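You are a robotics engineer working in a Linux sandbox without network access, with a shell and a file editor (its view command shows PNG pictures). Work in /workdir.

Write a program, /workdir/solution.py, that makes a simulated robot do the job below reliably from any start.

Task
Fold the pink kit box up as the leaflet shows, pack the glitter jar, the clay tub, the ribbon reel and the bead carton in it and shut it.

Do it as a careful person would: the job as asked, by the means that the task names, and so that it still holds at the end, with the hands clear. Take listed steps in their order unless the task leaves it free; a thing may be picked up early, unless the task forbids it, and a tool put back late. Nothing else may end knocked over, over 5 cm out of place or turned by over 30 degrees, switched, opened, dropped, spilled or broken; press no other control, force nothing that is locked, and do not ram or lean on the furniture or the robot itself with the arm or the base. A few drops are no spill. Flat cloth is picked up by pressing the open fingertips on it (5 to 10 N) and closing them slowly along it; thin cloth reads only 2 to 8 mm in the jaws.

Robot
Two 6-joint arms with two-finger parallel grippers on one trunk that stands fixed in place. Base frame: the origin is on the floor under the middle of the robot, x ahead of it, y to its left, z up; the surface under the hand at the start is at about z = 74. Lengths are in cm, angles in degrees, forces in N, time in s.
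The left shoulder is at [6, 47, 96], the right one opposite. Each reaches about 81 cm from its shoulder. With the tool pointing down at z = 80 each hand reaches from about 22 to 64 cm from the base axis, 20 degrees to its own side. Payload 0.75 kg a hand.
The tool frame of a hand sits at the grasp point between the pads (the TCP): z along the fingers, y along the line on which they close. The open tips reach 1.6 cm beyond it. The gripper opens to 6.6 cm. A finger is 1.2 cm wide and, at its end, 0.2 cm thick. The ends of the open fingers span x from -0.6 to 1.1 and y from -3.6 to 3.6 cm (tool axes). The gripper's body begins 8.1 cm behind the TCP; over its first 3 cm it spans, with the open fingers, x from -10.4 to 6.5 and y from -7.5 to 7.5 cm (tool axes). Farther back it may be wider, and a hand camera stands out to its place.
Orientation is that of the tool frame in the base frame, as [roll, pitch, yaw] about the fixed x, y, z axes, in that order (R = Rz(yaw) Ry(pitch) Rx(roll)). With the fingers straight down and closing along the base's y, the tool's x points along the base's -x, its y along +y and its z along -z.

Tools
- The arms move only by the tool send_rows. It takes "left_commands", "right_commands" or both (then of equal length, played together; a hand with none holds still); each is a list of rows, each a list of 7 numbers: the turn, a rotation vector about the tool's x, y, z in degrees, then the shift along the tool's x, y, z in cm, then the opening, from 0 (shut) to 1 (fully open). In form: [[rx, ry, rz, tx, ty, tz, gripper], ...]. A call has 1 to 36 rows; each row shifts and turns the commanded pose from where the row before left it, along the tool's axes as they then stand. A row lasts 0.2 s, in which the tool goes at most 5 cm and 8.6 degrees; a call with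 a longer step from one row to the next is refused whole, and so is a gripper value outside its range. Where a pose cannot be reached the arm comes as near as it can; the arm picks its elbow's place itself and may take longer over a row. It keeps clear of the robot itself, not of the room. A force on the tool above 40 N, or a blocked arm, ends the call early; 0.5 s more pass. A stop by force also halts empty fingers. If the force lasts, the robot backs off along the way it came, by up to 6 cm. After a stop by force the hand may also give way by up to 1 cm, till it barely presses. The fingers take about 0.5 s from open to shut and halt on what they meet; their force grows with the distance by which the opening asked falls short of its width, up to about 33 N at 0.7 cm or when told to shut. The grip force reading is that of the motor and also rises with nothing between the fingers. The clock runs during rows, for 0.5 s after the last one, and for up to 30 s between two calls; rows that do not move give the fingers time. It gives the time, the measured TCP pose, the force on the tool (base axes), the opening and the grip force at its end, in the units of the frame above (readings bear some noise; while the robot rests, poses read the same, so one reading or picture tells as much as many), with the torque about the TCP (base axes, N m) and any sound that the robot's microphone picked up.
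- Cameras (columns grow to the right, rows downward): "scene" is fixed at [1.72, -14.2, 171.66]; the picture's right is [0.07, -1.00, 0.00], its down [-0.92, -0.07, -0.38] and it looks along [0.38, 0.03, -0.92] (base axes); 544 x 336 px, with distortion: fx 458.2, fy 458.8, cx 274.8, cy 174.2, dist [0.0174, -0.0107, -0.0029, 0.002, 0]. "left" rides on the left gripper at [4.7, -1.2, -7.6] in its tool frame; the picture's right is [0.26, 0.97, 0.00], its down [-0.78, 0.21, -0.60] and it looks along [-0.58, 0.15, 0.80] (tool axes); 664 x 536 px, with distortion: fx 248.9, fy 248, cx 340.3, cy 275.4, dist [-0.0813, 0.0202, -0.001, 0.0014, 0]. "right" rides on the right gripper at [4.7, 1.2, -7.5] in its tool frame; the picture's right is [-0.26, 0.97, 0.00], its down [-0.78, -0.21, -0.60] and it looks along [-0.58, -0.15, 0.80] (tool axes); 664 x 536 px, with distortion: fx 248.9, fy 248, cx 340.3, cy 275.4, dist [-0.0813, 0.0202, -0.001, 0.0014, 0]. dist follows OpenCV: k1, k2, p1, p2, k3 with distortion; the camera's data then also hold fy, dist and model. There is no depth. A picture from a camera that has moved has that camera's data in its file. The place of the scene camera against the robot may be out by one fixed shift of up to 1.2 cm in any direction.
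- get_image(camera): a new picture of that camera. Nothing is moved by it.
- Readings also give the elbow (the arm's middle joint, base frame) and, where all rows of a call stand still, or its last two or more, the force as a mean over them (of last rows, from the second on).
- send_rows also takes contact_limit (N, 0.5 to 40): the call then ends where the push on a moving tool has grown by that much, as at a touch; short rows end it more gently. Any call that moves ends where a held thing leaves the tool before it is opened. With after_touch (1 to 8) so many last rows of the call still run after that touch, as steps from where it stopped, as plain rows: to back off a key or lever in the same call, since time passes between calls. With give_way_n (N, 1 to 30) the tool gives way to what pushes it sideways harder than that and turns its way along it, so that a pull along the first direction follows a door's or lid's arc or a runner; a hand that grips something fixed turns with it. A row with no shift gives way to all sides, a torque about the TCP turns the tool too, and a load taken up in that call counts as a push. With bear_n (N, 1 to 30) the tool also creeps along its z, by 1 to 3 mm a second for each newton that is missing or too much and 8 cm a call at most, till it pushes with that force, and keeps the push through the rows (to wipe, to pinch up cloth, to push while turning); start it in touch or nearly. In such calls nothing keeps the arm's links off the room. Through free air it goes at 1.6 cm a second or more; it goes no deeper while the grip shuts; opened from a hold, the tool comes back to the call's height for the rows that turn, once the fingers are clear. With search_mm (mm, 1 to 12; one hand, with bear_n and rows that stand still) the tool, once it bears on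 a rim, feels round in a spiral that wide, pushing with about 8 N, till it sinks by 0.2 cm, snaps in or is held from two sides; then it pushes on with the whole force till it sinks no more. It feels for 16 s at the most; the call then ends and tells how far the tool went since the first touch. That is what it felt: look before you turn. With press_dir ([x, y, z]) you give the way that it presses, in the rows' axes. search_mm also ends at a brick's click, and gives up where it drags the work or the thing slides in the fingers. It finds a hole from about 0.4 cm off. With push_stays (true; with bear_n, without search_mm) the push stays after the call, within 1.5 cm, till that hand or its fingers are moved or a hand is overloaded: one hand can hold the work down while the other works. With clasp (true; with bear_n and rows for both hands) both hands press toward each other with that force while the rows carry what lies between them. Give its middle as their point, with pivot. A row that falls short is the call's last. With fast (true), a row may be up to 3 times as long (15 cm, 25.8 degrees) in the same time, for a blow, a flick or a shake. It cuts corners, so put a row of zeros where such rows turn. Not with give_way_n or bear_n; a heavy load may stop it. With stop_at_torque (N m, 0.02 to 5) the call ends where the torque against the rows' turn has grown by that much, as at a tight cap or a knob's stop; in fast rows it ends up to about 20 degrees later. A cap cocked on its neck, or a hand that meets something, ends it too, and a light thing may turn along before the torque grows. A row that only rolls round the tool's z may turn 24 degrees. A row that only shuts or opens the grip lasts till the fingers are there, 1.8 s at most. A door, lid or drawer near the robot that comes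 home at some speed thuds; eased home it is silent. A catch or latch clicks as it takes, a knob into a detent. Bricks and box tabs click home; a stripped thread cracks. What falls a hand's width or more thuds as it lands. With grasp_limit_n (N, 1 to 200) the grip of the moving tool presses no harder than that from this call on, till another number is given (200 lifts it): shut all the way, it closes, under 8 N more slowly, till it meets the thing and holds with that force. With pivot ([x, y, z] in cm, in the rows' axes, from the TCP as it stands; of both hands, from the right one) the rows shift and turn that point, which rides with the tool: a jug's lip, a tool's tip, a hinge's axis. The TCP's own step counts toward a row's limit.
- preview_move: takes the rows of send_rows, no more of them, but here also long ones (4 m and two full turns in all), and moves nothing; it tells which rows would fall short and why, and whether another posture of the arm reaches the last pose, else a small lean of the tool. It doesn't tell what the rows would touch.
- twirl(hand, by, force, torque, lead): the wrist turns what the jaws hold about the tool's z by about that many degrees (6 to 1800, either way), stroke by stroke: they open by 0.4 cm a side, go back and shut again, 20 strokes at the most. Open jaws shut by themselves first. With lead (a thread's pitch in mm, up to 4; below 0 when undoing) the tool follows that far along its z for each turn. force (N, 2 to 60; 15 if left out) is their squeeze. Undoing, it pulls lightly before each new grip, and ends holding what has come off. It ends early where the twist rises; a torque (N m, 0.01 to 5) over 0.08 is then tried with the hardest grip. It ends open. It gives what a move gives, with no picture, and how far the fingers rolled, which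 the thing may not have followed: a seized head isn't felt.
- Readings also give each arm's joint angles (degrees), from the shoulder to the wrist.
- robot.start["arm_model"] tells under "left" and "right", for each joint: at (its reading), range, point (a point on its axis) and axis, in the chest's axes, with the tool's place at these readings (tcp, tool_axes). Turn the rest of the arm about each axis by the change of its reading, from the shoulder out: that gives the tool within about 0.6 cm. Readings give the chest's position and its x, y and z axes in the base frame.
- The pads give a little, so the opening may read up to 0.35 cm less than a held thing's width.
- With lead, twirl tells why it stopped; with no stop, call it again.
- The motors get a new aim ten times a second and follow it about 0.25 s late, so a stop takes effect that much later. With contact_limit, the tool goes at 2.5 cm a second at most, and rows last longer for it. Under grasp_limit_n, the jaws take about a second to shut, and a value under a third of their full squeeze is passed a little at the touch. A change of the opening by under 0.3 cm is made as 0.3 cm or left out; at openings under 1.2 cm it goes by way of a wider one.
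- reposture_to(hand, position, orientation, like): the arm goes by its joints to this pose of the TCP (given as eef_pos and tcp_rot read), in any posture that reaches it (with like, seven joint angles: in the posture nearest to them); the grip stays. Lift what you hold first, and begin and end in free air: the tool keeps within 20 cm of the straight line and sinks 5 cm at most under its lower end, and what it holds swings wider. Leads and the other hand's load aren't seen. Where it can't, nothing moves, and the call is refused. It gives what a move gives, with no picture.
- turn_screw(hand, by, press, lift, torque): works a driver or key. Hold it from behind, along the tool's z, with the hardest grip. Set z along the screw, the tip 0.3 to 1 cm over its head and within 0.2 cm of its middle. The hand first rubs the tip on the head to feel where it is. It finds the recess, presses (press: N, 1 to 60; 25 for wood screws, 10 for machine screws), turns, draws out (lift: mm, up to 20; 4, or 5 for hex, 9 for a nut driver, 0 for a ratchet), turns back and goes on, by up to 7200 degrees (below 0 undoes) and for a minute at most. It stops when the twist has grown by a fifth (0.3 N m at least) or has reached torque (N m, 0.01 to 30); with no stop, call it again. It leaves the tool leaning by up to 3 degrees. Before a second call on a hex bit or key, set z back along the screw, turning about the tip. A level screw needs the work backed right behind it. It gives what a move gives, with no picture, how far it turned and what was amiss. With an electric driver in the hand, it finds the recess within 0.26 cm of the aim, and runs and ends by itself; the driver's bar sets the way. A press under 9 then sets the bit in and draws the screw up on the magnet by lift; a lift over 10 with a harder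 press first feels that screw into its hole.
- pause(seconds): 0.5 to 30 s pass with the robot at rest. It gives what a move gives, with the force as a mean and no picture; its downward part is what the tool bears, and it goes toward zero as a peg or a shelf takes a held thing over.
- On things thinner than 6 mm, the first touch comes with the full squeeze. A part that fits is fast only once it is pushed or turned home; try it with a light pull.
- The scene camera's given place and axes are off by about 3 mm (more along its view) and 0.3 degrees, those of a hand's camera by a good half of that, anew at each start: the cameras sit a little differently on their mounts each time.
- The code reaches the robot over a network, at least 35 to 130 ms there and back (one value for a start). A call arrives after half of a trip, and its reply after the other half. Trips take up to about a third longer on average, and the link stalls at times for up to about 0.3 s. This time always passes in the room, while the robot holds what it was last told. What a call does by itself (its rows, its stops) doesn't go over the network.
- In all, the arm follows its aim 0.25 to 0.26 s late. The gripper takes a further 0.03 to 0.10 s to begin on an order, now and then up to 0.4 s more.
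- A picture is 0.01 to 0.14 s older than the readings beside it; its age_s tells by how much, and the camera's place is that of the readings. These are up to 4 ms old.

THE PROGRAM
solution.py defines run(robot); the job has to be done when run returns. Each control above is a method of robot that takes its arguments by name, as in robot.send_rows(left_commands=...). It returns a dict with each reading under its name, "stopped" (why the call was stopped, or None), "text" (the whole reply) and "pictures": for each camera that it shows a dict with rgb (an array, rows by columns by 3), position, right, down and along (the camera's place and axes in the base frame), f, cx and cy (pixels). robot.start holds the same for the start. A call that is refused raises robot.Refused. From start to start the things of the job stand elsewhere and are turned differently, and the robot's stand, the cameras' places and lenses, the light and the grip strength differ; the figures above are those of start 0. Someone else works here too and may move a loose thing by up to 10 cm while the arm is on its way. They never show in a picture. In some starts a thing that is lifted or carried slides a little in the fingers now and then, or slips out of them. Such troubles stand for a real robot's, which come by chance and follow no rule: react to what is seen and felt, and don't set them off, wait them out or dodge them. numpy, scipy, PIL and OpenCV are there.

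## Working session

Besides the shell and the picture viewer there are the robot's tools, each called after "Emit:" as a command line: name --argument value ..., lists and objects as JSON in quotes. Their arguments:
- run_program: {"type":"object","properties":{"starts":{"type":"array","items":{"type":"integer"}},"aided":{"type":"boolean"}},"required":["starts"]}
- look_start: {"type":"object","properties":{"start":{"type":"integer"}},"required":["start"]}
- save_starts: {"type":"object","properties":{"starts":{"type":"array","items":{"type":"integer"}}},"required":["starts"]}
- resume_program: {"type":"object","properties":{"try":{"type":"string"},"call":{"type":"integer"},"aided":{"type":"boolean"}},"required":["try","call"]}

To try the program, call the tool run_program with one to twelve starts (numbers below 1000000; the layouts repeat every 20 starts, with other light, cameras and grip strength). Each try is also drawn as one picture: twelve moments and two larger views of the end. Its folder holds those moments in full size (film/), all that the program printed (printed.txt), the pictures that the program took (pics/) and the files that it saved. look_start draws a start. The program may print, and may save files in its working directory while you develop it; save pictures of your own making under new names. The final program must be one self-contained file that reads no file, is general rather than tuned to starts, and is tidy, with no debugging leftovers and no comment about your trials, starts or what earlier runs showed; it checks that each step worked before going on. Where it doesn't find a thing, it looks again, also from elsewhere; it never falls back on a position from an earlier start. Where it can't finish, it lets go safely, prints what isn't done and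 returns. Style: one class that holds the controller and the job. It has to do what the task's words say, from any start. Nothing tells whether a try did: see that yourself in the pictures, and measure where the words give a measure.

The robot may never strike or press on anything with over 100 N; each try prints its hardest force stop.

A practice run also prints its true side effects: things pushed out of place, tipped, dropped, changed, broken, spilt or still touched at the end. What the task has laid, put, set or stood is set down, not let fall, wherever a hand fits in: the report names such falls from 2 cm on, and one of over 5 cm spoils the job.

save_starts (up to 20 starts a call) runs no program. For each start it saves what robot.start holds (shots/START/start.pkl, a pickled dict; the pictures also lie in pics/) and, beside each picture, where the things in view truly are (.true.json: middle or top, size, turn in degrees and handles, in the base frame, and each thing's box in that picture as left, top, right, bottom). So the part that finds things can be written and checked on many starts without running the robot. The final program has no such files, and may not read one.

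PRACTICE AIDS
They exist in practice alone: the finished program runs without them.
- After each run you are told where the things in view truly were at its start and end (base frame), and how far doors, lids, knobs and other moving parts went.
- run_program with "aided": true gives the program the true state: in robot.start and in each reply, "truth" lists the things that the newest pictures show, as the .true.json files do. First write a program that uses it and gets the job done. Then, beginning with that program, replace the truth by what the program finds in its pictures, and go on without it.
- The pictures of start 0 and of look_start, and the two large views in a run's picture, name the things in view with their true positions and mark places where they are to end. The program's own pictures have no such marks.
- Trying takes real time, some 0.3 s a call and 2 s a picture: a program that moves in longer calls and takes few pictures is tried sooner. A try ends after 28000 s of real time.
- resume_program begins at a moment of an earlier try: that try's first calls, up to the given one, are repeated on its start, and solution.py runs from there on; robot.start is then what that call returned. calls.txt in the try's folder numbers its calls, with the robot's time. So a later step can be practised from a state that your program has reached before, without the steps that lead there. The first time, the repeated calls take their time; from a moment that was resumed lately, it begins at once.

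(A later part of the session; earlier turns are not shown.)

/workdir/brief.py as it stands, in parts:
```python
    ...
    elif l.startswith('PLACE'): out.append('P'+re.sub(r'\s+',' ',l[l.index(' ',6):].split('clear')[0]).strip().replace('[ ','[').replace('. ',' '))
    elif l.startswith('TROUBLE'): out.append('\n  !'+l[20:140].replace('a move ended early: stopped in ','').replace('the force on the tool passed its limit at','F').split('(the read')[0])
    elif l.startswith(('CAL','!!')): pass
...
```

Emit:
run_program --starts '[57,47,41,42,44,45,40,49,50,56]' --aided true

```text
start 57: the program ran to its end; ended at 1528 s after 828 calls; force stops 1, the hardest at 48 N; side effects: none; picture: runs/065_start57/film.png
truly, at the start (base frame, cm): pink kit box middle [36.7, -11.3, 74.1], turned 172.0 degrees; glitter jar middle [40.4, 21.2, 76.5], turned -107.0 degrees; pink kit box inside top [36.7, -11.5, 74.3], turned 172.0 degrees; clay tub middle [38.1, 13.6, 76.4], turned -107.0 degrees; ribbon reel middle [30.8, 24.1, 75.9], turned -107.0 degrees; bead carton middle [28.5, 16.5, 76.0], turned -107.0 degrees; pink kit box front wall middle [38.0, -1.5, 74.1], turned to -0.0 degrees (shut 90.0, open 0.0); pink kit box right side middle [25.9, -9.9, 74.1], turned to 0.0 degrees (shut 90.0, open 0.0); pink kit box wall top middle [38.4, 1.1, 74.1], turned to -0.0 degrees (shut 90.0, open 0.0); pink kit box right front ear middle [27.3, 0.2, 74.1], turned to -0.0 degrees (shut 90.0, open 0.0); pink kit box inner wall middle [38.7, 3.6, 74.1], turned to 0.0 degrees (shut 90.0, open 0.0); pink kit box back wall middle [35.3, -21.2, 74.1], turned to -0.0 degrees (shut 90.0, open 0.0); pink kit box left side middle [47.5, -12.8, 74.1], turned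 to 0.0 degrees (shut 90.0, open 0.0); pink kit box left front ear middle [48.9, -2.7, 74.1], turned to -0.0 degrees (shut 90.0, open 0.0); pink kit box right back ear middle [24.6, -19.6, 74.1], turned to 0.0 degrees (shut 90.0, open 0.0); kit goods board middle [34.4, 18.8, 74.4], turned -107.0 degrees
truly, at the end (base frame, cm): pink kit box inside top [33.6, -5.5, 74.3], turned 170.0 degrees; kit goods board middle [34.4, 18.8, 74.4], turned -107.0 degrees; pink kit box wall top middle [34.9, 1.9, 78.7], turned to 81.4 degrees (shut 90.0, open 0.0); pink kit box front wall middle [34.9, 2.2, 76.4], turned to 89.4 degrees (shut 90.0, open 0.0); pink kit box inner wall middle [34.8, 1.5, 76.5], turned to 97.6 degrees (shut 90.0, open 0.0); pink kit box right side middle [25.1, -3.9, 76.4], turned to 89.6 degrees (shut 90.0, open 0.0); pink kit box right lid wing middle [25.5, -4.4, 76.6], turned to 88.2 degrees (shut 90.0, open 0.0); pink kit box lid middle [33.6, -6.0, 78.3], turned to 94.9 degrees (shut 90.0, open 0.0); pink kit box back wall middle [32.4, -13.0, 76.4], turned to 87.7 degrees (shut 90.0, open 0.0); pink kit box left side middle [42.2, -6.8, 76.4], turned to 89.6 degrees (shut 90.0, open 0.0)
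truly, parts that move: pink kit box front wall turns from 90 (shut) to 0 (open) degrees: -0 at the start, -3.2 to 91.1 on the way, 89.4 at the end; pink kit box right side turns from 90 (shut) to 0 (open) degrees: 0 at the start, 0 to 144.7 on the way, 89.6 at the end; pink kit box wall top turns from 90 (shut) to 0 (open) degrees: -0 at the start, -0 to 97.2 on the way, 81.4 at the end; pink kit box right front ear turns from 90 (shut) to 0 (open) degrees: -0 at the start, -23.9 to 149.6 on the way, 89.6 at the end; pink kit box inner wall turns from 90 (shut) to 0 (open) degrees: 0 at the start, 0 to 109.4 on the way, 97.6 at the end; pink kit box back wall turns from 90 (shut) to 0 (open) degrees: -0 at the start, -1 to 90.5 on the way, 87.7 at the end; pink kit box left side turns from 90 (shut) to 0 (open) degrees: 0 at the start, 0 to 143.9 on the way, 89.6 at the end; pink kit box left front ear turns from 90 (shut) to 0 (open) degrees: -0 at the start, -22 to 147.6 on the way, 89.6 at the end

start 47: the program ran to its end; ended at 1499 s after 817 calls; force stops 1, the hardest at 40 N; side effects: none; picture: runs/065_start47/film.png
truly, at the start (base frame, cm): pink kit box middle [34.6, -15.2, 74.1], turned 152.0 degrees; glitter jar middle [39.3, 19.2, 76.5], turned -82.0 degrees; pink kit box inside top [34.5, -15.3, 74.3], turned 152.0 degrees; clay tub middle [40.4, 11.3, 76.4], turned -82.0 degrees; ribbon reel middle [29.4, 17.9, 75.9], turned -82.0 degrees; bead carton middle [30.5, 9.9, 76.0], turned -82.0 degrees; kit goods board middle [34.9, 14.6, 74.4], turned -82.0 degrees; pink kit box right side middle [24.9, -10.1, 74.1], turned to 0.0 degrees (shut 90.0, open 0.0); pink kit box right front ear middle [29.7, -1.1, 74.1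], turned to -0.0 degrees (shut 90.0, open 0.0); pink kit box front wall middle [39.2, -6.4, 74.1], turned to -0.0 degrees (shut 90.0, open 0.0); pink kit box wall top middle [40.4, -4.1, 74.1], turned to -0.0 degrees (shut 90.0, open 0.0); pink kit box right back ear middle [20.4, -18.8, 74.1], turned to 0.0 degrees (shut 90.0, open 0.0); pink kit box inner wall middle [41.6, -1.8, 74.1], turned to 0.0 degrees (shut 90.0, open 0.0); pink kit box back wall middle [30.0, -24.0, 74.1], turned to -0.0 degrees (shut 90.0, open 0.0); pink kit box left side middle [44.3, -20.3, 74.1], turned to 0.0 degrees (shut 90.0, open 0.0); pink kit box left front ear middle [49.0, -11.2, 74.1], turned to -0.0 degrees (shut 90.0, open 0.0)
truly, at the end (base frame, cm): pink kit box inside top [33.5, -6.7, 74.3], turned -172.0 degrees; kit goods board middle [34.9, 14.6, 74.4], turned -82.0 degrees; pink kit box wall top middle [32.5, 0.8, 78.7], turned to 82.8 degrees (shut 90.0, open 0.0); pink kit box front wall middle [32.5, 1.1, 76.4], turned to 89.4 degrees (shut 90.0, open 0.0); pink kit box inner wall middle [32.6, 0.4, 76.5], turned to 96.2 degrees (shut 90.0, open 0.0); pink kit box back wall middle [34.5, -14.2, 76.4], turned to 87.9 degrees (shut 90.0, open 0.0); pink kit box lid middle [33.6, -7.1, 78.3], turned to 94.7 degrees (shut 90.0, open 0.0); pink kit box right side middle [24.9, -7.6, 76.4], turned to 89.6 degrees (shut 90.0, open 0.0); pink kit box right lid wing middle [25.4, -8.0, 76.6], turned to 88.6 degrees (shut 90.0, open 0.0); pink kit box left side middle [42.1, -5.3, 76.4], turned to 89.6 degrees (shut 90.0, open 0.0)
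truly, parts that move: pink kit box right side turns from 90 (shut) to 0 (open) degrees: 0 at the start, 0 to 146 on the way, 89.6 at the end; pink kit box right front ear turns from 90 (shut) to 0 (open) degrees: -0 at the start, -27.5 to 147.3 on the way, 89.6 at the end; pink kit box front wall turns from 90 (shut) to 0 (open) degrees: -0 at the start, -1.9 to 91.2 on the way, 89.4 at the end; pink kit box wall top turns from 90 (shut) to 0 (open) degrees: -0 at the start, -0.1 to 97.5 on the way, 82.8 at the end; pink kit box right back ear turns from 90 (shut) to 0 (open) degrees: 0 at the start, -27.5 to 148.4 on the way, 89.4 at the end; pink kit box inner wall turns from 90 (shut) to 0 (open) degrees: 0 at the start, 0 to 107.6 on the way, 96.2 at the end; pink kit box back wall turns from 90 (shut) to 0 (open) degrees: -0 at the start, -1.2 to 90.6 on the way, 87.9 at the end; pink kit box left side turns from 90 (shut) to 0 (open) degrees: 0 at the start, 0 to 145.3 on the way, 89.6 at the end

start 41: the program ran to its end; ended at 1401 s after 766 calls; force stops 1, the hardest at 46 N; side effects: none; picture: runs/065_start41/film.png
truly, at the start (base frame, cm): pink kit box middle [34.8, -16.7, 74.1], turned 161.0 degrees; glitter jar middle [39.1, 21.6, 76.5], turned -87.0 degrees; pink kit box inside top [34.8, -16.8, 74.3], turned 161.0 degrees; clay tub middle [39.6, 13.6, 76.4], turned -87.0 degrees; ribbon reel middle [29.2, 21.0, 75.9], turned -87.0 degrees; bead carton middle [29.6, 13.0, 76.0], turned -87.0 degrees; pink kit box right front ear middle [27.8, -3.5, 74.1], turned to -0.0 degrees (shut 90.0, open 0.0); pink kit box right side middle [24.5, -13.1, 74.1], turned to 0.0 degrees (shut 90.0, open 0.0); pink kit box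 front wall middle [38.0, -7.3, 74.1], turned to -0.0 degrees (shut 90.0, open 0.0); pink kit box wall top middle [38.9, -4.8, 74.1], turned to -0.0 degrees (shut 90.0, open 0.0); pink kit box inner wall middle [39.7, -2.4, 74.1], turned to 0.0 degrees (shut 90.0, open 0.0); kit goods board middle [34.4, 17.3, 74.4], turned -87.0 degrees; pink kit box right back ear middle [21.3, -22.5, 74.1], turned to 0.0 degrees (shut 90.0, open 0.0); pink kit box back wall middle [31.6, -26.1, 74.1], turned to -0.0 degrees (shut 90.0, open 0.0); pink kit box left front ear middle [48.4, -10.6, 74.1], turned to -0.0 degrees (shut 90.0, open 0.0); pink kit box left side middle [45.1, -20.2, 74.1], turned to 0.0 degrees (shut 90.0, open 0.0)
truly, at the end (base frame, cm): pink kit box inside top [34.8, -6.2, 74.3], turned -179.0 degrees; kit goods board middle [34.4, 17.3, 74.4], turned -87.0 degrees; pink kit box wall top middle [34.7, 1.3, 78.7], turned to 81.3 degrees (shut 90.0, open 0.0); pink kit box front wall middle [34.7, 1.6, 76.4], turned to 89.4 degrees (shut 90.0, open 0.0); pink kit box inner wall middle [34.7, 0.9, 76.5], turned to 97.7 degrees (shut 90.0, open 0.0); pink kit box right back ear middle [28.9, -13.5, 76.4], turned to 89.4 degrees (shut 90.0, open 0.0); pink kit box lid middle [34.9, -6.7, 78.3], turned to 94.7 degrees (shut 90.0, open 0.0); pink kit box back wall middle [35.0, -13.8, 76.4], turned to 87.8 degrees (shut 90.0, open 0.0); pink kit box right side middle [26.2, -6.3, 76.4], turned to 89.6 degrees (shut 90.0, open 0.0); pink kit box right lid wing middle [26.6, -6.7, 76.6], turned to 88.3 degrees (shut 90.0, open 0.0); pink kit box left side middle [43.5, -5.9, 76.4], turned to 89.6 degrees (shut 90.0, open 0.0)
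truly, parts that move: pink kit box right front ear turns from 90 (shut) to 0 (open) degrees: -0 at the start, -25.6 to 148.3 on the way, 89.6 at the end; pink kit box right side turns from 90 (shut) to 0 (open) degrees: 0 at the start, 0 to 145.3 on the way, 89.6 at the end; pink kit box front wall turns from 90 (shut) to 0 (open) degrees: -0 at the start, -1.8 to 90.7 on the way, 89.4 at the end; pink kit box wall top turns from 90 (shut) to 0 (open) degrees: -0 at the start, -0.1 to 97.6 on the way, 81.3 at the end; pink kit box inner wall turns from 90 (shut) to 0 (open) degrees: 0 at the start, 0 to 109.7 on the way, 97.7 at the end; pink kit box right back ear turns from 90 (shut) to 0 (open) degrees: 0 at the start, -25.5 to 147.7 on the way, 89.4 at the end; pink kit box back wall turns from 90 (shut) to 0 (open) degrees: -0 at the start, -1.2 to 90.5 on the way, 87.8 at the end; pink kit box left front ear turns from 90 (shut) to 0 (open) degrees: -0 at the start, -27.9 to 147.1 on the way, 89.6 at the end

start 42: the program ran to its end; ended at 1397 s after 772 calls; force stops 1, the hardest at 48 N; side effects: none; picture: runs/065_start42/film.png
truly, at the start (base frame, cm): pink kit box middle [34.2, -12.4, 74.1], turned 173.0 degrees; glitter jar middle [38.1, 20.3, 76.5], turned -88.0 degrees; pink kit box inside top [34.2, -12.6, 74.3], turned 173.0 degrees; clay tub middle [38.3, 12.3, 76.4], turned -88.0 degrees; ribbon reel middle [28.1, 20.0, 75.9], turned -88.0 degrees; bead carton middle [28.3, 12.0, 76.0], turned -88.0 degrees; kit goods board middle [33.2, 16.2, 74.4], turned -88.0 degrees; pink kit box right side middle [23.4, -11.1, 74.1], turned to 0.0 degrees (shut 90.0, open 0.0); pink kit box inner wall middle [36.1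, 2.5, 74.1], turned to 0.0 degrees (shut 90.0, open 0.0); pink kit box right front ear middle [24.7, -1.0, 74.1], turned to -0.0 degrees (shut 90.0, open 0.0); pink kit box front wall middle [35.5, -2.6, 74.1], turned to -0.0 degrees (shut 90.0, open 0.0); pink kit box wall top middle [35.8, 0.0, 74.1], turned to -0.0 degrees (shut 90.0, open 0.0); pink kit box right back ear middle [22.2, -20.9, 74.1], turned to 0.0 degrees (shut 90.0, open 0.0); pink kit box back wall middle [33.0, -22.3, 74.1], turned to -0.0 degrees (shut 90.0, open 0.0); pink kit box left side middle [45.0, -13.8, 74.1], turned to 0.0 degrees (shut 90.0, open 0.0); pink kit box left front ear middle [46.3, -3.7, 74.1], turned to -0.0 degrees (shut 90.0, open 0.0)
truly, at the end (base frame, cm): pink kit box middle [33.6, -6.4, 74.1], turned -172.0 degrees; pink kit box inside top [33.7, -6.5, 74.3], turned -172.0 degrees; kit goods board middle [33.2, 16.2, 74.4], turned -88.0 degrees; pink kit box wall top middle [32.6, 0.9, 78.7], turned to 82.9 degrees (shut 90.0, open 0.0); pink kit box front wall middle [32.6, 1.2, 76.4], turned to 89.4 degrees (shut 90.0, open 0.0); pink kit box inner wall middle [32.7, 0.5, 76.5], turned to 96.2 degrees (shut 90.0, open 0.0); pink kit box lid flap middle [32.7, 0.1, 76.6], turned to 86.0 degrees (shut 90.0, open 0.0); pink kit box back wall middle [34.7, -14.1, 76.4], turned to 87.2 degrees (shut 90.0, open 0.0); pink kit box lid middle [33.7, -7.1, 78.5], turned to 93.6 degrees (shut 90.0, open 0.0); pink kit box left side middle [42.2, -5.2, 76.4], turned to 89.6 degrees (shut 90.0, open 0.0); pink kit box right side middle [25.1, -7.6, 76.4], turned to 89.6 degrees (shut 90.0, open 0.0); pink kit box right lid wing middle [25.6, -8.0, 76.8], turned to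 89.0 degrees (shut 90.0, open 0.0)
truly, parts that move: pink kit box right side turns from 90 (shut) to 0 (open) degrees: 0 at the start, 0 to 145.5 on the way, 89.6 at the end; pink kit box inner wall turns from 90 (shut) to 0 (open) degrees: 0 at the start, 0 to 106.4 on the way, 96.2 at the end; pink kit box right front ear turns from 90 (shut) to 0 (open) degrees: -0 at the start, -26.2 to 148.9 on the way, 89.6 at the end; pink kit box front wall turns from 90 (shut) to 0 (open) degrees: -0 at the start, -1.4 to 90.6 on the way, 89.4 at the end; pink kit box wall top turns from 90 (shut) to 0 (open) degrees: -0 at the start, -0.1 to 97.6 on the way, 82.9 at the end; pink kit box right back ear turns from 90 (shut) to 0 (open) degrees: 0 at the start, -26.2 to 148.1 on the way, 89.4 at the end; pink kit box back wall turns from 90 (shut) to 0 (open) degrees: -0 at the start, -1.2 to 90.6 on the way, 87.2 at the end; pink kit box left side turns from 90 (shut) to 0 (open) degrees: 0 at the start, 0 to 147.6 on the way, 89.6 at the end

start 44: the program ran to its end; ended at 1432 s after 760 calls; force stops 0; side effects: none; picture: runs/065_start44/film.png
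truly, at the start (base frame, cm): pink kit box middle [35.5, -13.9, 74.1], turned -180.0 degrees; glitter jar middle [39.1, 19.3, 76.5], turned -94.0 degrees; pink kit box inside top [35.5, -14.1, 74.3], turned -180.0 degrees; clay tub middle [38.5, 11.3, 76.4], turned -94.0 degrees; ribbon reel middle [29.1, 20.0, 75.9], turned -94.0 degrees; bead carton middle [28.5, 12.1, 76.0], turned -94.0 degrees; pink kit box right side middle [24.6, -14.0, 74.1], turned to 0.0 degrees (shut 90.0, open 0.0); pink kit box front wall middle [35.4, -4.0, 74.1], turned to -0.0 degrees (shut 90.0, open 0.0); pink kit box wall top middle [35.4, -1.4, 74.1], turned to -0.0 degrees (shut 90.0, open 0.0); pink kit box back wall middle [35.5, -23.8, 74.1], turned to -0.0 degrees (shut 90.0, open 0.0); pink kit box right front ear middle [24.5, -3.8, 74.1], turned to -0.0 degrees (shut 90.0, open 0.0); pink kit box left side middle [46.4, -13.8, 74.1], turned to 0.0 degrees (shut 90.0, open 0.0); pink kit box inner wall middle [35.4, 1.2, 74.1], turned to 0.0 degrees (shut 90.0, open 0.0); pink kit box right back ear middle [24.6, -23.8, 74.1], turned to 0.0 degrees (shut 90.0, open 0.0); pink kit box left front ear middle [46.3, -3.6, 74.1], turned to -0.0 degrees (shut 90.0, open 0.0); kit goods board middle [33.8, 15.7, 74.4], turned -94.0 degrees
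truly, at the end (base frame, cm): pink kit box inside top [34.0, -5.7, 74.3], turned -171.0 degrees; kit goods board middle [33.8, 15.7, 74.4], turned -94.0 degrees; pink kit box wall top middle [32.8, 1.7, 78.7], turned to 80.9 degrees (shut 90.0, open 0.0); pink kit box front wall middle [32.7, 2.1, 76.4], turned to 89.4 degrees (shut 90.0, open 0.0); pink kit box inner wall middle [32.8, 1.4, 76.5], turned to 98.0 degrees (shut 90.0, open 0.0); pink kit box lid flap middle [32.9, 0.9, 76.2], turned to 84.5 degrees (shut 90.0, open 0.0); pink kit box lid middle [34.1, -6.2, 78.3], turned to 95.1 degrees (shut 90.0, open 0.0); pink kit box back wall middle [35.2, -13.2, 76.4], turned to 87.4 degrees (shut 90.0, open 0.0); pink kit box left side middle [42.5, -4.2, 76.4], turned to 89.7 degrees (shut 90.0, open 0.0); pink kit box right side middle [25.4, -6.9, 76.4], turned to 89.7 degrees (shut 90.0, open 0.0); pink kit box right lid wing middle [25.9, -7.3, 76.6], turned to 89.1 degrees (shut 90.0, open 0.0)
truly, parts that move: pink kit box right side turns from 90 (shut) to 0 (open) degrees: 0 at the start, 0 to 144.5 on the way, 89.7 at the end; pink kit box front wall turns from 90 (shut) to 0 (open) degrees: -0 at the start, -2 to 90.9 on the way, 89.4 at the end; pink kit box wall top turns from 90 (shut) to 0 (open) degrees: -0 at the start, -0.1 to 96.9 on the way, 80.9 at the end; pink kit box back wall turns from 90 (shut) to 0 (open) degrees: -0 at the start, -1.5 to 90.5 on the way, 87.4 at the end; pink kit box right front ear turns from 90 (shut) to 0 (open) degrees: -0 at the start, -23.6 to 147.6 on the way, 89.6 at the end; pink kit box left side turns from 90 (shut) to 0 (open) degrees: 0 at the start, 0 to 144.7 on the way, 89.7 at the end; pink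 kit box inner wall turns from 90 (shut) to 0 (open) degrees: 0 at the start, 0 to 109.6 on the way, 98 at the end; pink kit box right back ear turns from 90 (shut) to 0 (open) degrees: 0 at the start, -23.5 to 148 on the way, 89.4 at the end

start 45: the program ran to its end; ended at 1406 s after 760 calls; force stops 0; side effects: none; picture: runs/065_start45/film.png
truly, at the start (base frame, cm): pink kit box middle [32.9, -11.6, 74.1], turned -161.0 degrees; glitter jar middle [40.4, 19.2, 76.5], turned -101.0 degrees; pink kit box inside top [32.9, -11.8, 74.3], turned -161.0 degrees; clay tub middle [38.8, 11.4, 76.4], turned -101.0 degrees; ribbon reel middle [30.6, 21.2, 75.9], turned -101.0 degrees; bead carton middle [29.0, 13.4, 76.0], turned -101.0 degrees; kit goods board middle [34.7, 16.3, 74.4], turned -101.0 degrees; pink kit box front wall middle [29.6, -2.2, 74.1], turned to -0.0 degrees (shut 90.0, open 0.0); pink kit box wall top middle [28.8, 0.2, 74.1], turned to -0.0 degrees (shut 90.0, open 0.0); pink kit box inner wall middle [28.0, 2.6, 74.1], turned to 0.0 degrees (shut 90.0, open 0.0); pink kit box right front ear middle [19.2, -5.5, 74.1], turned to -0.0 degrees (shut 90.0, open 0.0); pink kit box right side middle [22.5, -15.2, 74.1], turned to 0.0 degrees (shut 90.0, open 0.0); pink kit box left front ear middle [39.9, 1.5, 74.1], turned to -0.0 degrees (shut 90.0, open 0.0); pink kit box left side middle [43.2, -8.1, 74.1], turned to 0.0 degrees (shut 90.0, open 0.0); pink kit box back wall middle [36.1, -21.0, 74.1], turned to -0.0 degrees (shut 90.0, open 0.0); pink kit box right back ear middle [25.7, -24.5, 74.1], turned to 0.0 degrees (shut 90.0, open 0.0)
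truly, at the end (base frame, cm): kit goods board middle [34.7, 16.3, 74.4], turned -101.0 degrees; pink kit box wall top middle [33.4, 1.5, 78.7], turned to 81.0 degrees (shut 90.0, open 0.0); pink kit box front wall middle [33.4, 1.8, 76.4], turned to 89.4 degrees (shut 90.0, open 0.0); pink kit box inner wall middle [33.5, 1.1, 76.5], turned to 98.0 degrees (shut 90.0, open 0.0); pink kit box lid flap middle [33.5, 0.6, 77.1], turned to 87.5 degrees (shut 90.0, open 0.0); pink kit box lid middle [34.4, -6.5, 78.8], turned to 91.8 degrees (shut 90.0, open 0.0); pink kit box back wall middle [35.3, -13.5, 76.4], turned to 87.1 degrees (shut 90.0, open 0.0); pink kit box right lid wing middle [26.3, -7.3, 77.1], turned to 89.5 degrees (shut 90.0, open 0.0); pink kit box right side middle [25.7, -6.9, 76.4], turned to 89.4 degrees (shut 90.0, open 0.0); pink kit box left side middle [43.0, -4.7, 76.4], turned to 89.4 degrees (shut 90.0, open 0.0)
truly, parts that move: pink kit box front wall turns from 90 (shut) to 0 (open) degrees: -0 at the start, -2.5 to 90.8 on the way, 89.4 at the end; pink kit box wall top turns from 90 (shut) to 0 (open) degrees: -0 at the start, -0.1 to 97.5 on the way, 81 at the end; pink kit box inner wall turns from 90 (shut) to 0 (open) degrees: 0 at the start, 0 to 109.7 on the way, 98 at the end; pink kit box right front ear turns from 90 (shut) to 0 (open) degrees: -0 at the start, -24.3 to 147.1 on the way, 89.6 at the end; pink kit box right side turns from 90 (shut) to 0 (open) degrees: 0 at the start, 0 to 144.8 on the way, 89.4 at the end; pink kit box left front ear turns from 90 (shut) to 0 (open) degrees: -0 at the start, -21 to 146.3 on the way, 89.6 at the end; pink kit box left side turns from 90 (shut) to 0 (open) degrees: 0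 at the start, 0 to 143.6 on the way, 89.4 at the end; pink kit box back wall turns from 90 (shut) to 0 (open) degrees: -0 at the start, -1.3 to 90.6 on the way, 87.1 at the end

start 40: the program ran to its end; ended at 1465 s after 791 calls; force stops 0; side effects: none; picture: runs/065_start40/film.png
truly, at the start (base frame, cm): pink kit box middle [42.1, -18.5, 74.1], turned -170.0 degrees; glitter jar middle [41.7, 15.5, 76.5], turned -80.0 degrees; pink kit box inside top [42.1, -18.7, 74.3], turned -170.0 degrees; clay tub middle [43.1, 7.6, 76.4], turned -80.0 degrees; ribbon reel middle [31.8, 13.7, 75.9], turned -80.0 degrees; bead carton middle [33.2, 5.9, 76.0], turned -80.0 degrees; pink kit box right front ear middle [29.6, -10.4, 74.1], turned to -0.0 degrees (shut 90.0, open 0.0); pink kit box right side middle [31.3, -20.5, 74.1], turned to 0.0 degrees (shut 90.0, open 0.0); pink kit box front wall middle [40.3, -8.8, 74.1], turned to -0.0 degrees (shut 90.0, open 0.0); pink kit box wall top middle [39.9, -6.2, 74.1], turned to -0.0 degrees (shut 90.0, open 0.0); pink kit box inner wall middle [39.4, -3.7, 74.1], turned to 0.0 degrees (shut 90.0, open 0.0); kit goods board middle [37.4, 10.7, 74.4], turned -80.0 degrees; pink kit box right back ear middle [33.1, -30.2, 74.1], turned to 0.0 degrees (shut 90.0, open 0.0); pink kit box back wall middle [43.8, -28.3, 74.1], turned to -0.0 degrees (shut 90.0, open 0.0); pink kit box left front ear middle [51.0, -6.6, 74.1], turned to -0.0 degrees (shut 90.0, open 0.0); pink kit box left side middle [52.8, -16.6, 74.1], turned to 0.0 degrees (shut 90.0, open 0.0)
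truly, at the end (base frame, cm): pink kit box inside top [34.8, -9.3, 74.3], turned -170.0 degrees; kit goods board middle [37.4, 10.7, 74.4], turned -80.0 degrees; pink kit box wall top middle [33.4, -1.9, 78.7], turned to 81.6 degrees (shut 90.0, open 0.0); pink kit box front wall middle [33.4, -1.6, 76.4], turned to 89.4 degrees (shut 90.0, open 0.0); pink kit box inner wall middle [33.5, -2.3, 76.5], turned to 97.4 degrees (shut 90.0, open 0.0); pink kit box lid flap middle [33.6, -2.8, 76.8], turned to 86.7 degrees (shut 90.0, open 0.0); pink kit box back wall middle [36.2, -16.8, 76.4], turned to 87.2 degrees (shut 90.0, open 0.0); pink kit box lid middle [34.9, -9.9, 78.6], turned to 92.8 degrees (shut 90.0, open 0.0); pink kit box left side middle [43.3, -7.6, 76.4], turned to 89.6 degrees (shut 90.0, open 0.0); pink kit box right side middle [26.2, -10.7, 76.4], turned to 89.6 degrees (shut 90.0, open 0.0); pink kit box right lid wing middle [26.7, -11.1, 76.9], turned to 89.2 degrees (shut 90.0, open 0.0)
truly, parts that move: pink kit box right front ear turns from 90 (shut) to 0 (open) degrees: -0 at the start, -26.7 to 148.1 on the way, 89.6 at the end; pink kit box right side turns from 90 (shut) to 0 (open) degrees: 0 at the start, 0 to 145.7 on the way, 89.6 at the end; pink kit box front wall turns from 90 (shut) to 0 (open) degrees: -0 at the start, -1.1 to 91.2 on the way, 89.4 at the end; pink kit box wall top turns from 90 (shut) to 0 (open) degrees: -0 at the start, -0.1 to 97.4 on the way, 81.6 at the end; pink kit box inner wall turns from 90 (shut) to 0 (open) degrees: 0 at the start, 0 to 107.6 on the way, 97.4 at the end; pink kit box right back ear turns from 90 (shut) to 0 (open) degrees: 0 at the start, -26.7 to 147.9 on the way, 89.4 at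 the end; pink kit box back wall turns from 90 (shut) to 0 (open) degrees: -0 at the start, -1.1 to 90.6 on the way, 87.2 at the end; pink kit box left front ear turns from 90 (shut) to 0 (open) degrees: -0 at the start, -15.4 to 146.9 on the way, 89.6 at the end

start 49: the program ran to its end; ended at 1463 s after 801 calls; force stops 0; side effects: none; picture: runs/065_start49/film.png
truly, at the start (base frame, cm): pink kit box middle [33.5, -12.2, 74.1], turned 159.0 degrees; glitter jar middle [42.0, 18.9, 76.5], turned -113.0 degrees; pink kit box inside top [33.4, -12.3, 74.3], turned 159.0 degrees; clay tub middle [38.9, 11.5, 76.4], turned -113.0 degrees; ribbon reel middle [32.7, 22.8, 75.9], turned -113.0 degrees; bead carton middle [29.6, 15.4, 76.0], turned -113.0 degrees; pink kit box front wall middle [36.9, -2.9, 74.1], turned to -0.0 degrees (shut 90.0, open 0.0); pink kit box wall top middle [37.9, -0.5, 74.1], turned to -0.0 degrees (shut 90.0, open 0.0); pink kit box right side middle [23.2, -8.3, 74.1], turned to 0.0 degrees (shut 90.0, open 0.0); pink kit box left side middle [43.7, -16.0, 74.1], turned to 0.0 degrees (shut 90.0, open 0.0); kit goods board middle [35.8, 17.2, 74.4], turned -113.0 degrees; pink kit box inner wall middle [38.8, 1.9, 74.1], turned to 0.0 degrees (shut 90.0, open 0.0); pink kit box back wall middle [30.0, -21.5, 74.1], turned to -0.0 degrees (shut 90.0, open 0.0); pink kit box right front ear middle [26.8, 1.2, 74.1], turned to -0.0 degrees (shut 90.0, open 0.0); pink kit box left front ear middle [47.2, -6.5, 74.1], turned to -0.0 degrees (shut 90.0, open 0.0); pink kit box right back ear middle [19.8, -17.6, 74.1], turned to 0.0 degrees (shut 90.0, open 0.0)
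truly, at the end (base frame, cm): pink kit box inside top [35.3, -6.2, 74.3], turned -178.0 degrees; kit goods board middle [35.8, 17.2, 74.4], turned -113.0 degrees; pink kit box wall top middle [35.1, 1.4, 78.7], turned to 81.6 degrees (shut 90.0, open 0.0); pink kit box right front ear middle [29.3, 1.2, 76.4], turned to 89.6 degrees (shut 90.0, open 0.0); pink kit box front wall middle [35.1, 1.7, 76.4], turned to 89.4 degrees (shut 90.0, open 0.0); pink kit box inner wall middle [35.2, 1.0, 76.5], turned to 97.4 degrees (shut 90.0, open 0.0); pink kit box lid flap middle [35.2, 0.5, 76.4], turned to 85.1 degrees (shut 90.0, open 0.0); pink kit box lid middle [35.4, -6.7, 78.4], turned to 94.5 degrees (shut 90.0, open 0.0); pink kit box right back ear middle [29.4, -13.5, 76.4], turned to 89.4 degrees (shut 90.0, open 0.0); pink kit box right side middle [26.7, -6.2, 76.4], turned to 89.6 degrees (shut 90.0, open 0.0); pink kit box right lid wing middle [27.1, -6.7, 76.7], turned to 88.5 degrees (shut 90.0, open 0.0); pink kit box back wall middle [35.5, -13.7, 76.4], turned to 87.3 degrees (shut 90.0, open 0.0); pink kit box left side middle [44.0, -5.8, 76.4], turned to 89.6 degrees (shut 90.0, open 0.0); leaflet middle [62.9, -18.1, 87.3], turned -99.0 degrees
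truly, parts that move: pink kit box front wall turns from 90 (shut) to 0 (open) degrees: -0 at the start, -2.2 to 91.2 on the way, 89.4 at the end; pink kit box wall top turns from 90 (shut) to 0 (open) degrees: -0 at the start, -0.1 to 97.7 on the way, 81.6 at the end; pink kit box right side turns from 90 (shut) to 0 (open) degrees: 0 at the start, 0 to 144.3 on the way, 89.6 at the end; pink kit box left side turns from 90 (shut) to 0 (open) degrees: 0 at the start, 0 to 146.4 on the way, 89.6 at the end; pink kit box inner wall turns from 90 (shut) to 0 (open) degrees: 0 at the start, 0 to 109.3 on the way, 97.4 at the end; pink kit box back wall turns from 90 (shut) to 0 (open) degrees: -0 at the start, -2.9 to 90.6 on the way, 87.3 at the end; pink kit box right front ear turns from 90 (shut) to 0 (open) degrees: -0 at the start, -23 to 148.5 on the way, 89.6 at the end; pink kit box left front ear turns from 90 (shut) to 0 (open) degrees: -0 at the start, -27.9 to 147.4 on the way, 89.6 at the end

start 50: the program ran to its end; ended at 1341 s after 669 calls; force stops 0; side effects: none; picture: runs/065_start50/film.png
truly, at the start (base frame, cm): pink kit box middle [44.7, -21.9, 74.1], turned -173.0 degrees; glitter jar middle [47.1, 10.8, 76.5], turned -83.0 degrees; pink kit box inside top [44.7, -22.1, 74.3], turned -173.0 degrees; clay tub middle [48.1, 2.9, 76.4], turned -83.0 degrees; ribbon reel middle [37.2, 9.6, 75.9], turned -83.0 degrees; bead carton middle [38.2, 1.6, 76.0], turned -83.0 degrees; pink kit box right side middle [33.8, -23.2, 74.1], turned to 0.0 degrees (shut 90.0, open 0.0); pink kit box right front ear middle [32.7, -13.1, 74.1], turned to -0.0 degrees (shut 90.0, open 0.0); pink kit box front wall middle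 [43.5, -12.0, 74.1], turned to -0.0 degrees (shut 90.0, open 0.0); pink kit box wall top middle [43.2, -9.5, 74.1], turned to -0.0 degrees (shut 90.0, open 0.0); pink kit box inner wall middle [42.9, -6.9, 74.1], turned to 0.0 degrees (shut 90.0, open 0.0); pink kit box right back ear middle [35.0, -33.0, 74.1], turned to 0.0 degrees (shut 90.0, open 0.0); pink kit box back wall middle [45.8, -31.8, 74.1], turned to -0.0 degrees (shut 90.0, open 0.0); pink kit box left side middle [55.5, -20.6, 74.1], turned to 0.0 degrees (shut 90.0, open 0.0); pink kit box left front ear middle [54.3, -10.5, 74.1], turned to -0.0 degrees (shut 90.0, open 0.0); pink kit box left back ear middle [56.6, -30.4, 74.1], turned to 0.0 degrees (shut 90.0, open 0.0)
truly, at the end (base frame, cm): pink kit box middle [35.5, -16.7, 74.2], turned 136.0 degrees; glitter jar middle [47.1, 10.8, 76.5], turned -83.0 degrees; pink kit box inside top [35.4, -16.8, 74.3], turned 136.0 degrees; clay tub middle [48.1, 2.9, 76.4], turned -83.0 degrees; ribbon reel middle [37.2, 9.6, 75.9], turned -83.0 degrees; bead carton middle [38.2, 1.6, 76.0], turned -83.0 degrees; pink kit box left back ear middle [34.9, -26.5, 76.6], turned to 87.1 degrees (shut 90.0, open 0.0); pink kit box left side middle [41.9, -22.9, 76.4], turned to 84.6 degrees (shut 90.0, open 0.0); pink kit box right back ear middle [25.8, -17.6, 76.6], turned to 87.2 degrees (shut 90.0, open 0.0); pink kit box back wall middle [28.6, -23.8, 74.2], turned to 0.0 degrees (shut 90.0, open 0.0); pink kit box inner wall middle [43.3, -8.6, 80.5], turned to 1.0 degrees (shut 90.0, open 0.0); pink kit box left front ear middle [45.0, -15.5, 76.7], turned to 87.3 degrees (shut 90.0, open 0.0); pink kit box right side middle [29.1, -10.5, 76.4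], turned to 84.3 degrees (shut 90.0, open 0.0); pink kit box wall top middle [42.9, -9.1, 78.0], turned to 21.4 degrees (shut 90.0, open 0.0); pink kit box right front ear middle [36.4, -7.1, 76.7], turned to 87.2 degrees (shut 90.0, open 0.0); pink kit box front wall middle [41.8, -10.2, 75.9], turned to 51.7 degrees (shut 90.0, open 0.0)
truly, parts that move: pink kit box right side turns from 90 (shut) to 0 (open) degrees: 0 at the start, 0 to 144.3 on the way, 84.3 at the end; pink kit box right front ear turns from 90 (shut) to 0 (open) degrees: -0 at the start, -23 to 147.8 on the way, 87.2 at the end; pink kit box front wall turns from 90 (shut) to 0 (open) degrees: -0 at the start, -2.7 to 90.9 on the way, 51.7 at the end; pink kit box wall top turns from 90 (shut) to 0 (open) degrees: -0 at the start, -0.1 to 60.6 on the way, 21.4 at the end; pink kit box inner wall turns from 90 (shut) to 0 (open) degrees: 0 at the start, -5 to 13.2 on the way, 1 at the end; pink kit box right back ear turns from 90 (shut) to 0 (open) degrees: 0 at the start, -23 to 148.1 on the way, 87.2 at the end; pink kit box back wall turns from 90 (shut) to 0 (open) degrees: -0 at the start, -1.3 to 10.2 on the way, 0 at the end; pink kit box left side turns from 90 (shut) to 0 (open) degrees: 0 at the start, 0 to 145.8 on the way, 84.6 at the end

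start 56: the program ran to its end; ended at 1557 s after 877 calls; force stops 0; side effects: none; picture: runs/065_start56/film.png
truly, at the start (base frame, cm): pink kit box middle [36.3, -17.8, 74.1], turned 163.0 degrees; glitter jar middle [38.6, 21.6, 76.5], turned -83.0 degrees; pink kit box inside top [36.2, -18.0, 74.3], turned 163.0 degrees; clay tub middle [39.6, 13.7, 76.4], turned -83.0 degrees; ribbon reel middle [28.7, 20.4, 75.9], turned -83.0 degrees; bead carton middle [29.7, 12.5, 76.0], turned -83.0 degrees; pink kit box front wall middle [39.2, -8.4, 74.1], turned to -0.0 degrees (shut 90.0, open 0.0); pink kit box right front ear middle [28.9, -4.9, 74.1], turned to -0.0 degrees (shut 90.0, open 0.0); pink kit box wall top middle [40.0, -5.9, 74.1], turned to -0.0 degrees (shut 90.0, open 0.0); pink kit box right side middle [25.8, -14.6, 74.1], turned to 0.0 degrees (shut 90.0, open 0.0); kit goods board middle [34.1, 17.1, 74.4], turned -83.0 degrees; pink kit box inner wall middle [40.8, -3.5, 74.1], turned to 0.0 degrees (shut 90.0, open 0.0); pink kit box left front ear middle [49.7, -11.4, 74.1], turned to -0.0 degrees (shut 90.0, open 0.0); pink kit box back wall middle [33.3, -27.3, 74.1], turned to -0.0 degrees (shut 90.0, open 0.0); pink kit box left side middle [46.7, -21.1, 74.1], turned to 0.0 degrees (shut 90.0, open 0.0); pink kit box right back ear middle [22.9, -24.0, 74.1], turned to 0.0 degrees (shut 90.0, open 0.0)
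truly, at the end (base frame, cm): pink kit box middle [35.2, -6.0, 74.1], turned -177.0 degrees; pink kit box inside top [35.2, -6.2, 74.3], turned -177.0 degrees; kit goods board middle [34.1, 17.1, 74.4], turned -83.0 degrees; pink kit box wall top middle [34.8, 1.3, 78.7], turned to 82.1 degrees (shut 90.0, open 0.0); pink kit box front wall middle [34.8, 1.7, 76.4], turned to 89.4 degrees (shut 90.0, open 0.0); pink kit box inner wall middle [34.8, 0.9, 76.5], turned to 96.9 degrees (shut 90.0, open 0.0); pink kit box lid flap middle [34.9, 0.5, 76.7], turned to 86.4 degrees (shut 90.0, open 0.0); pink kit box right back ear middle [29.5, -13.7, 76.4], turned to 89.4 degrees (shut 90.0, open 0.0); pink kit box lid middle [35.3, -6.7, 78.6], turned to 93.2 degrees (shut 90.0, open 0.0); pink kit box back wall middle [35.7, -13.8, 76.4], turned to 87.2 degrees (shut 90.0, open 0.0); pink kit box right side middle [26.6, -6.5, 76.4], turned to 89.6 degrees (shut 90.0, open 0.0); pink kit box right lid wing middle [27.0, -6.9, 76.9], turned to 88.9 degrees (shut 90.0, open 0.0); pink kit box left side middle [43.9, -5.5, 76.4], turned to 89.6 degrees (shut 90.0, open 0.0)
truly, parts that move: pink kit box front wall turns from 90 (shut) to 0 (open) degrees: -0 at the start, -1.9 to 90.9 on the way, 89.4 at the end; pink kit box right front ear turns from 90 (shut) to 0 (open) degrees: -0 at the start, -23.8 to 145.9 on the way, 89.6 at the end; pink kit box wall top turns from 90 (shut) to 0 (open) degrees: -0 at the start, -0.1 to 97.5 on the way, 82.1 at the end; pink kit box right side turns from 90 (shut) to 0 (open) degrees: 0 at the start, 0 to 144.6 on the way, 89.6 at the end; pink kit box inner wall turns from 90 (shut) to 0 (open) degrees: 0 at the start,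 0 to 106.3 on the way, 96.9 at the end; pink kit box left front ear turns from 90 (shut) to 0 (open) degrees: -0 at the start, -25.1 to 147.8 on the way, 89.6 at the end; pink kit box back wall turns from 90 (shut) to 0 (open) degrees: -0 at the start, -1.3 to 90.6 on the way, 87.2 at the end; pink kit box left side turns from 90 (shut) to 0 (open) degrees: 0 at the start, 0 to 145 on the way, 89.6 at the end
```

```bash
cd /workdir; ls runs | tail -12; ./lg 065_start50 | cut -c1-1500; ./lg 065_start50 'CAL|PLACE' | cut -c1-170; for s in 57 47 41 42 44 45 40 49 56; do echo "== $s $(tail -1 runs/065_start$s/log.txt)"; grep -E -A1 '^!!' runs/065_start$s/log.txt | grep -v '^--' | sed -E 's/ +/ /g; s/a move ended early: stopped in//; s/; the commanded.*//' | cut -c1-125;  grep TROUBLE runs/065_start$s/log.txt | cut -c1-90; done
```

```text
063_start36
064_start36
065_start40
065_start41
065_start42
065_start44
065_start45
065_start47
065_start49
065_start50
065_start56
065_start57
== 065_start50
#58; #75 S+=18/18; #87 S+=33/33; #99 S+=64/64; #111 S+=78/79; #123 S+=84/83; #135 S+=83/83; #147 S+=83/83; #159 S+=84/83; #171 S+=86/86; #175 F+=-7/-7 B+=-8/-7; #199 S-=21/22; #211 S-=42/42; #223 S-=65/64; #235 S-=78/78; #247 S-=85/86; #251 B-=-9/-8; #274 B-=88/87; #297 B+=88/87; #322 F+=88/87; P[35 -23 -12.] #334 ; #360 F-=88/87; P[42 -23 0.] #372; #396 FW=24/23?; P[37 -20 18.] #408; #426 FW=48/47?; P[34 -17 -42.] #438; 
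  !the left hand missed its hold') #476 FW=52/51 WT=22/25 IW=2/1; 
  !the left hand missed its hold') #515 FW=57/52 WT=7/22 IW=7/1; 
  !the left hand missed its hold') #553 FW=57/52 WT=1/21 IW=14/1; 
  !the left hand missed its hold') #591 FW=55/52 WT=22/21 IW=-5/1; 
  !the left hand missed its hold') #629 FW=55/52 WT=23/21 IW=-6/1; 
  !the left hand missed its hold') #669 FW=52/52 WT=13/21 IW=13/1; 
UNFINISHED could not lock the front wall: the left hand missed its hold
== 065_start50
CAL 14 [0.5 0.3 0.5 0.3 0.4 0.4 0.8 0.4 0.3 0.2 0.4 0.3 0.4 0.2]
CAL 14 [0.5 0.3 0.5 0.3 0.4 0.4 0.8 0.4 0.3 0.2 0.4 0.3 0.4 0.2]
CAL {'left': array([-0.44, -0.33,  0.22,  1.32, -0.1 ,  0.03]), 'right': array([ 0.75,  0.35, -0.56, -1.74,  0.49, -1.86])} leaflet [ 65.71 -21.92  74.  ] board [42.61  6
PLACE bend [ 35. -23. -12.] clear 0.1 r:(1,30) stand 1.7 l:(30,0,-30,45) ease 0.5 24s
PLACE hoist [ 42. -23.   0.] clear 1.0 r:(-30,1) goods 4.7 l:(40,0,0,135) goods 0.7 18s
PLACE start_roll [ 37. -20.  18.] clear 0.7 l:(0,1) goods 1.1 r:(20,0,-30,180) ease 1.8 4s
PLACE start_roll [ 34. -17. -42.] clear 0.1 l:(30,1) goods 1.7 r:(40,0,0,135) all 1.1 26s
== 57 DONE
!!  row 2 (right hand): the force on the tool passed its limit at 48 N (the readings are from after the stop)
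#237 stroke r [ 32. -12.8 76.7] e [-0.01 0.03 -0.03] [-0. -0.2 -0. ] F [ 0 0 -1] w 2.81 0.2 | S-=94 F-=-8 B-=-8 box=(39.7,-14
!!  row 11 (right hand): the held thing left the tool
#394 hoist r [ 45.4 -14.3 84.4] e [-0.03 -0.03 0.12] [-0.2 0.1 -0. ] F [-6 -6 -2] w 0.0 21.7 | FW=3 BW=-1 F+=86 box=(36.5,-15
!!  row 2 (left hand): the force on the tool changed by as much as was asked
#736 set_down l [31.9 -5.2 76.6] e [-0.02 -0.03 0.02] [0. 0.1 0. ] F [-3 6 0] w 4.95 3.8 | carton=(32.0,-5.1,75.7,1)
TROUBLE Unfinished('a move ended early: stopped in row 2 (right hand): the force on the to
TROUBLE Slipped('a move ended early: stopped in row 11 (right hand): the held thing left t
== 47 DONE
!!  row 1 (right hand): the force on the tool passed its limit at 40 N (the readings are from after the stop)
#467 press_tabs l [35.6 -2.4 76.6] e [ 0.02 -0.02 0.12] [-0. -0. 0.1] F [-4 6 1] w 1.33 0.0 | WT=78 IW=101 BW=0 tilt=0
TROUBLE Unfinished('a move ended early: stopped in row 1 (right hand): the force on the to
== 41 DONE
!!  row 2 (right hand): the force on the tool passed its limit at 46 N (the readings are from after the stop)
#215 stroke r [ 35.4 -12.8 76.8] e [-0.18 0.11 0.08] [-0.2 0.2 0.1] F [-3 -2 2] w 3.28 1.0 | F-=-9 S-=127 B-=-9 box=(40.2,-13
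!!  row 4 (left hand): the held thing left the tool
#428 roll_front l [40.6 -8.9 77.1] e [0.12 0.02 0.18] [ 0. -0.1 0. ] F [ 2 -3 1] w 2.12 19.9 | FW=89 WT=91 IW=70 BW=1 box=(39
!!  row 3 (left hand): the force on the tool changed by as much as was asked
#687 set_down l [31.9 -5. 76.6] e [ 0.05 -0.02 0.1 ] [-0.1 0. -0.2] F [-2 3 1] w 4.88 6.7 | carton=(31.8,-4.7,75.7,1)
TROUBLE Unfinished('a move ended early: stopped in row 2 (right hand): the force on the to
== 42 DONE
!!  row 2 (right hand): the force on the tool passed its limit at 48 N (the readings are from after the stop)
#226 stroke r [ 36.8 -13.3 76.8] e [-0.13 0.15 0.01] [ 0.1 -0. 0.1] F [2 2 2] w 3.2 1.3 | S-=128 F-=-9 B-=-9 box=(41.4,-14.8,
!!  row 4 (left hand): the held thing left the tool
#439 roll_front l [39.8 -8.6 76.8] e [ 0.01 -0. 0.02] [-0. 0. -0.] F [-1 4 -1] w 2.42 3.0 | IW=61 FW=89 box=(38.1,-15.7,-18.0
TROUBLE Unfinished('a move ended early: stopped in row 2 (right hand): the force on the to
== 44 DONE
== 45 DONE
!!  row 4 (left hand): the held thing left the tool
#428 roll_front l [36. -8.6 76.7] e [0.14 0. 0.03] [-0.3 0. 0.3] F [-1 1 1] w 2.43 2.0 | FW=89 WT=93 IW=66 S-=89 S+=89 box=(3
== 40 DONE
!!  row 4 (left hand): the held thing left the tool
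#451 roll_front l [31. -4.6 76.7] e [ 0.04 -0.02 0.02] [ 0. 0. -0.1] F [ 0 -1 -1] w 2.43 1.6 | S-=89 WT=88 IW=72 S+=89 box=(3
!!  row 2 (left hand): the force on the tool changed by as much as was asked
#723 set_down l [37.4 -6.7 77.3] e [ 0.01 -0.05 0.3 ] [-0. 0.1 -0.1] F [-5 8 0] w 4.14 7.9 | tub=(37.8,-7.0,76.8,0)
TROUBLE Unfinished('the finger did not find the slit')
== 49 DONE
!!  row 3 (left hand): the force on the tool changed by as much as was asked
#724 set_down l [31.8 -5.1 76.8] e [-0. -0.01 0.03] [-0. 0. -0.] F [ 1 -2 0] w 4.95 4.1 | carton=(32.2,-4.6,75.9,1)
== 56 DONE
!!  row 4 (right hand): the held thing left the tool
#85 prise r [ 42.5 -24.7 76.1] e [0.01 0.01 0.02] [-0. -0. -0.] F [-2 -2 1] w 3.17 0.2 | box=(35.6,-13.0,-17.0)
!!  row 4 (left hand): the held thing left the tool
#524 roll_front l [31.6 -3.1 77. ] e [0.02 0.02 0.01] [ 0.1 -0.1 0. ] F [-2 4 -2] w 2.34 3.4 | FW=89 IW=61
!!  row 4 (left hand): the force on the tool changed by as much as was asked
#745 set_down l [ 31.8 -10.9 76.9] e [-0.03 -0.02 0.03] [ 0. -0. -0.] F [-2 4 0] w 4.39 7.7 | box=(35.5,-6.9,1.0) reel=(32.2,
!!  row 3 (left hand): the force on the tool changed by as much as was asked
#801 set_down l [31.5 -5. 76.8] e [ 0.01 -0.01 0.01] [-0.1 -0.1 0. ] F [ 1 -1 -1] w 4.93 4.7 | carton=(31.9,-4.7,75.8,1)
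TROUBLE Slipped('a move ended early: stopped in row 4 (right hand): the held thing left th
TROUBLE Unfinished('the finger did not find the slit')
TROUBLE Unfinished('the finger did not find the slit')
```

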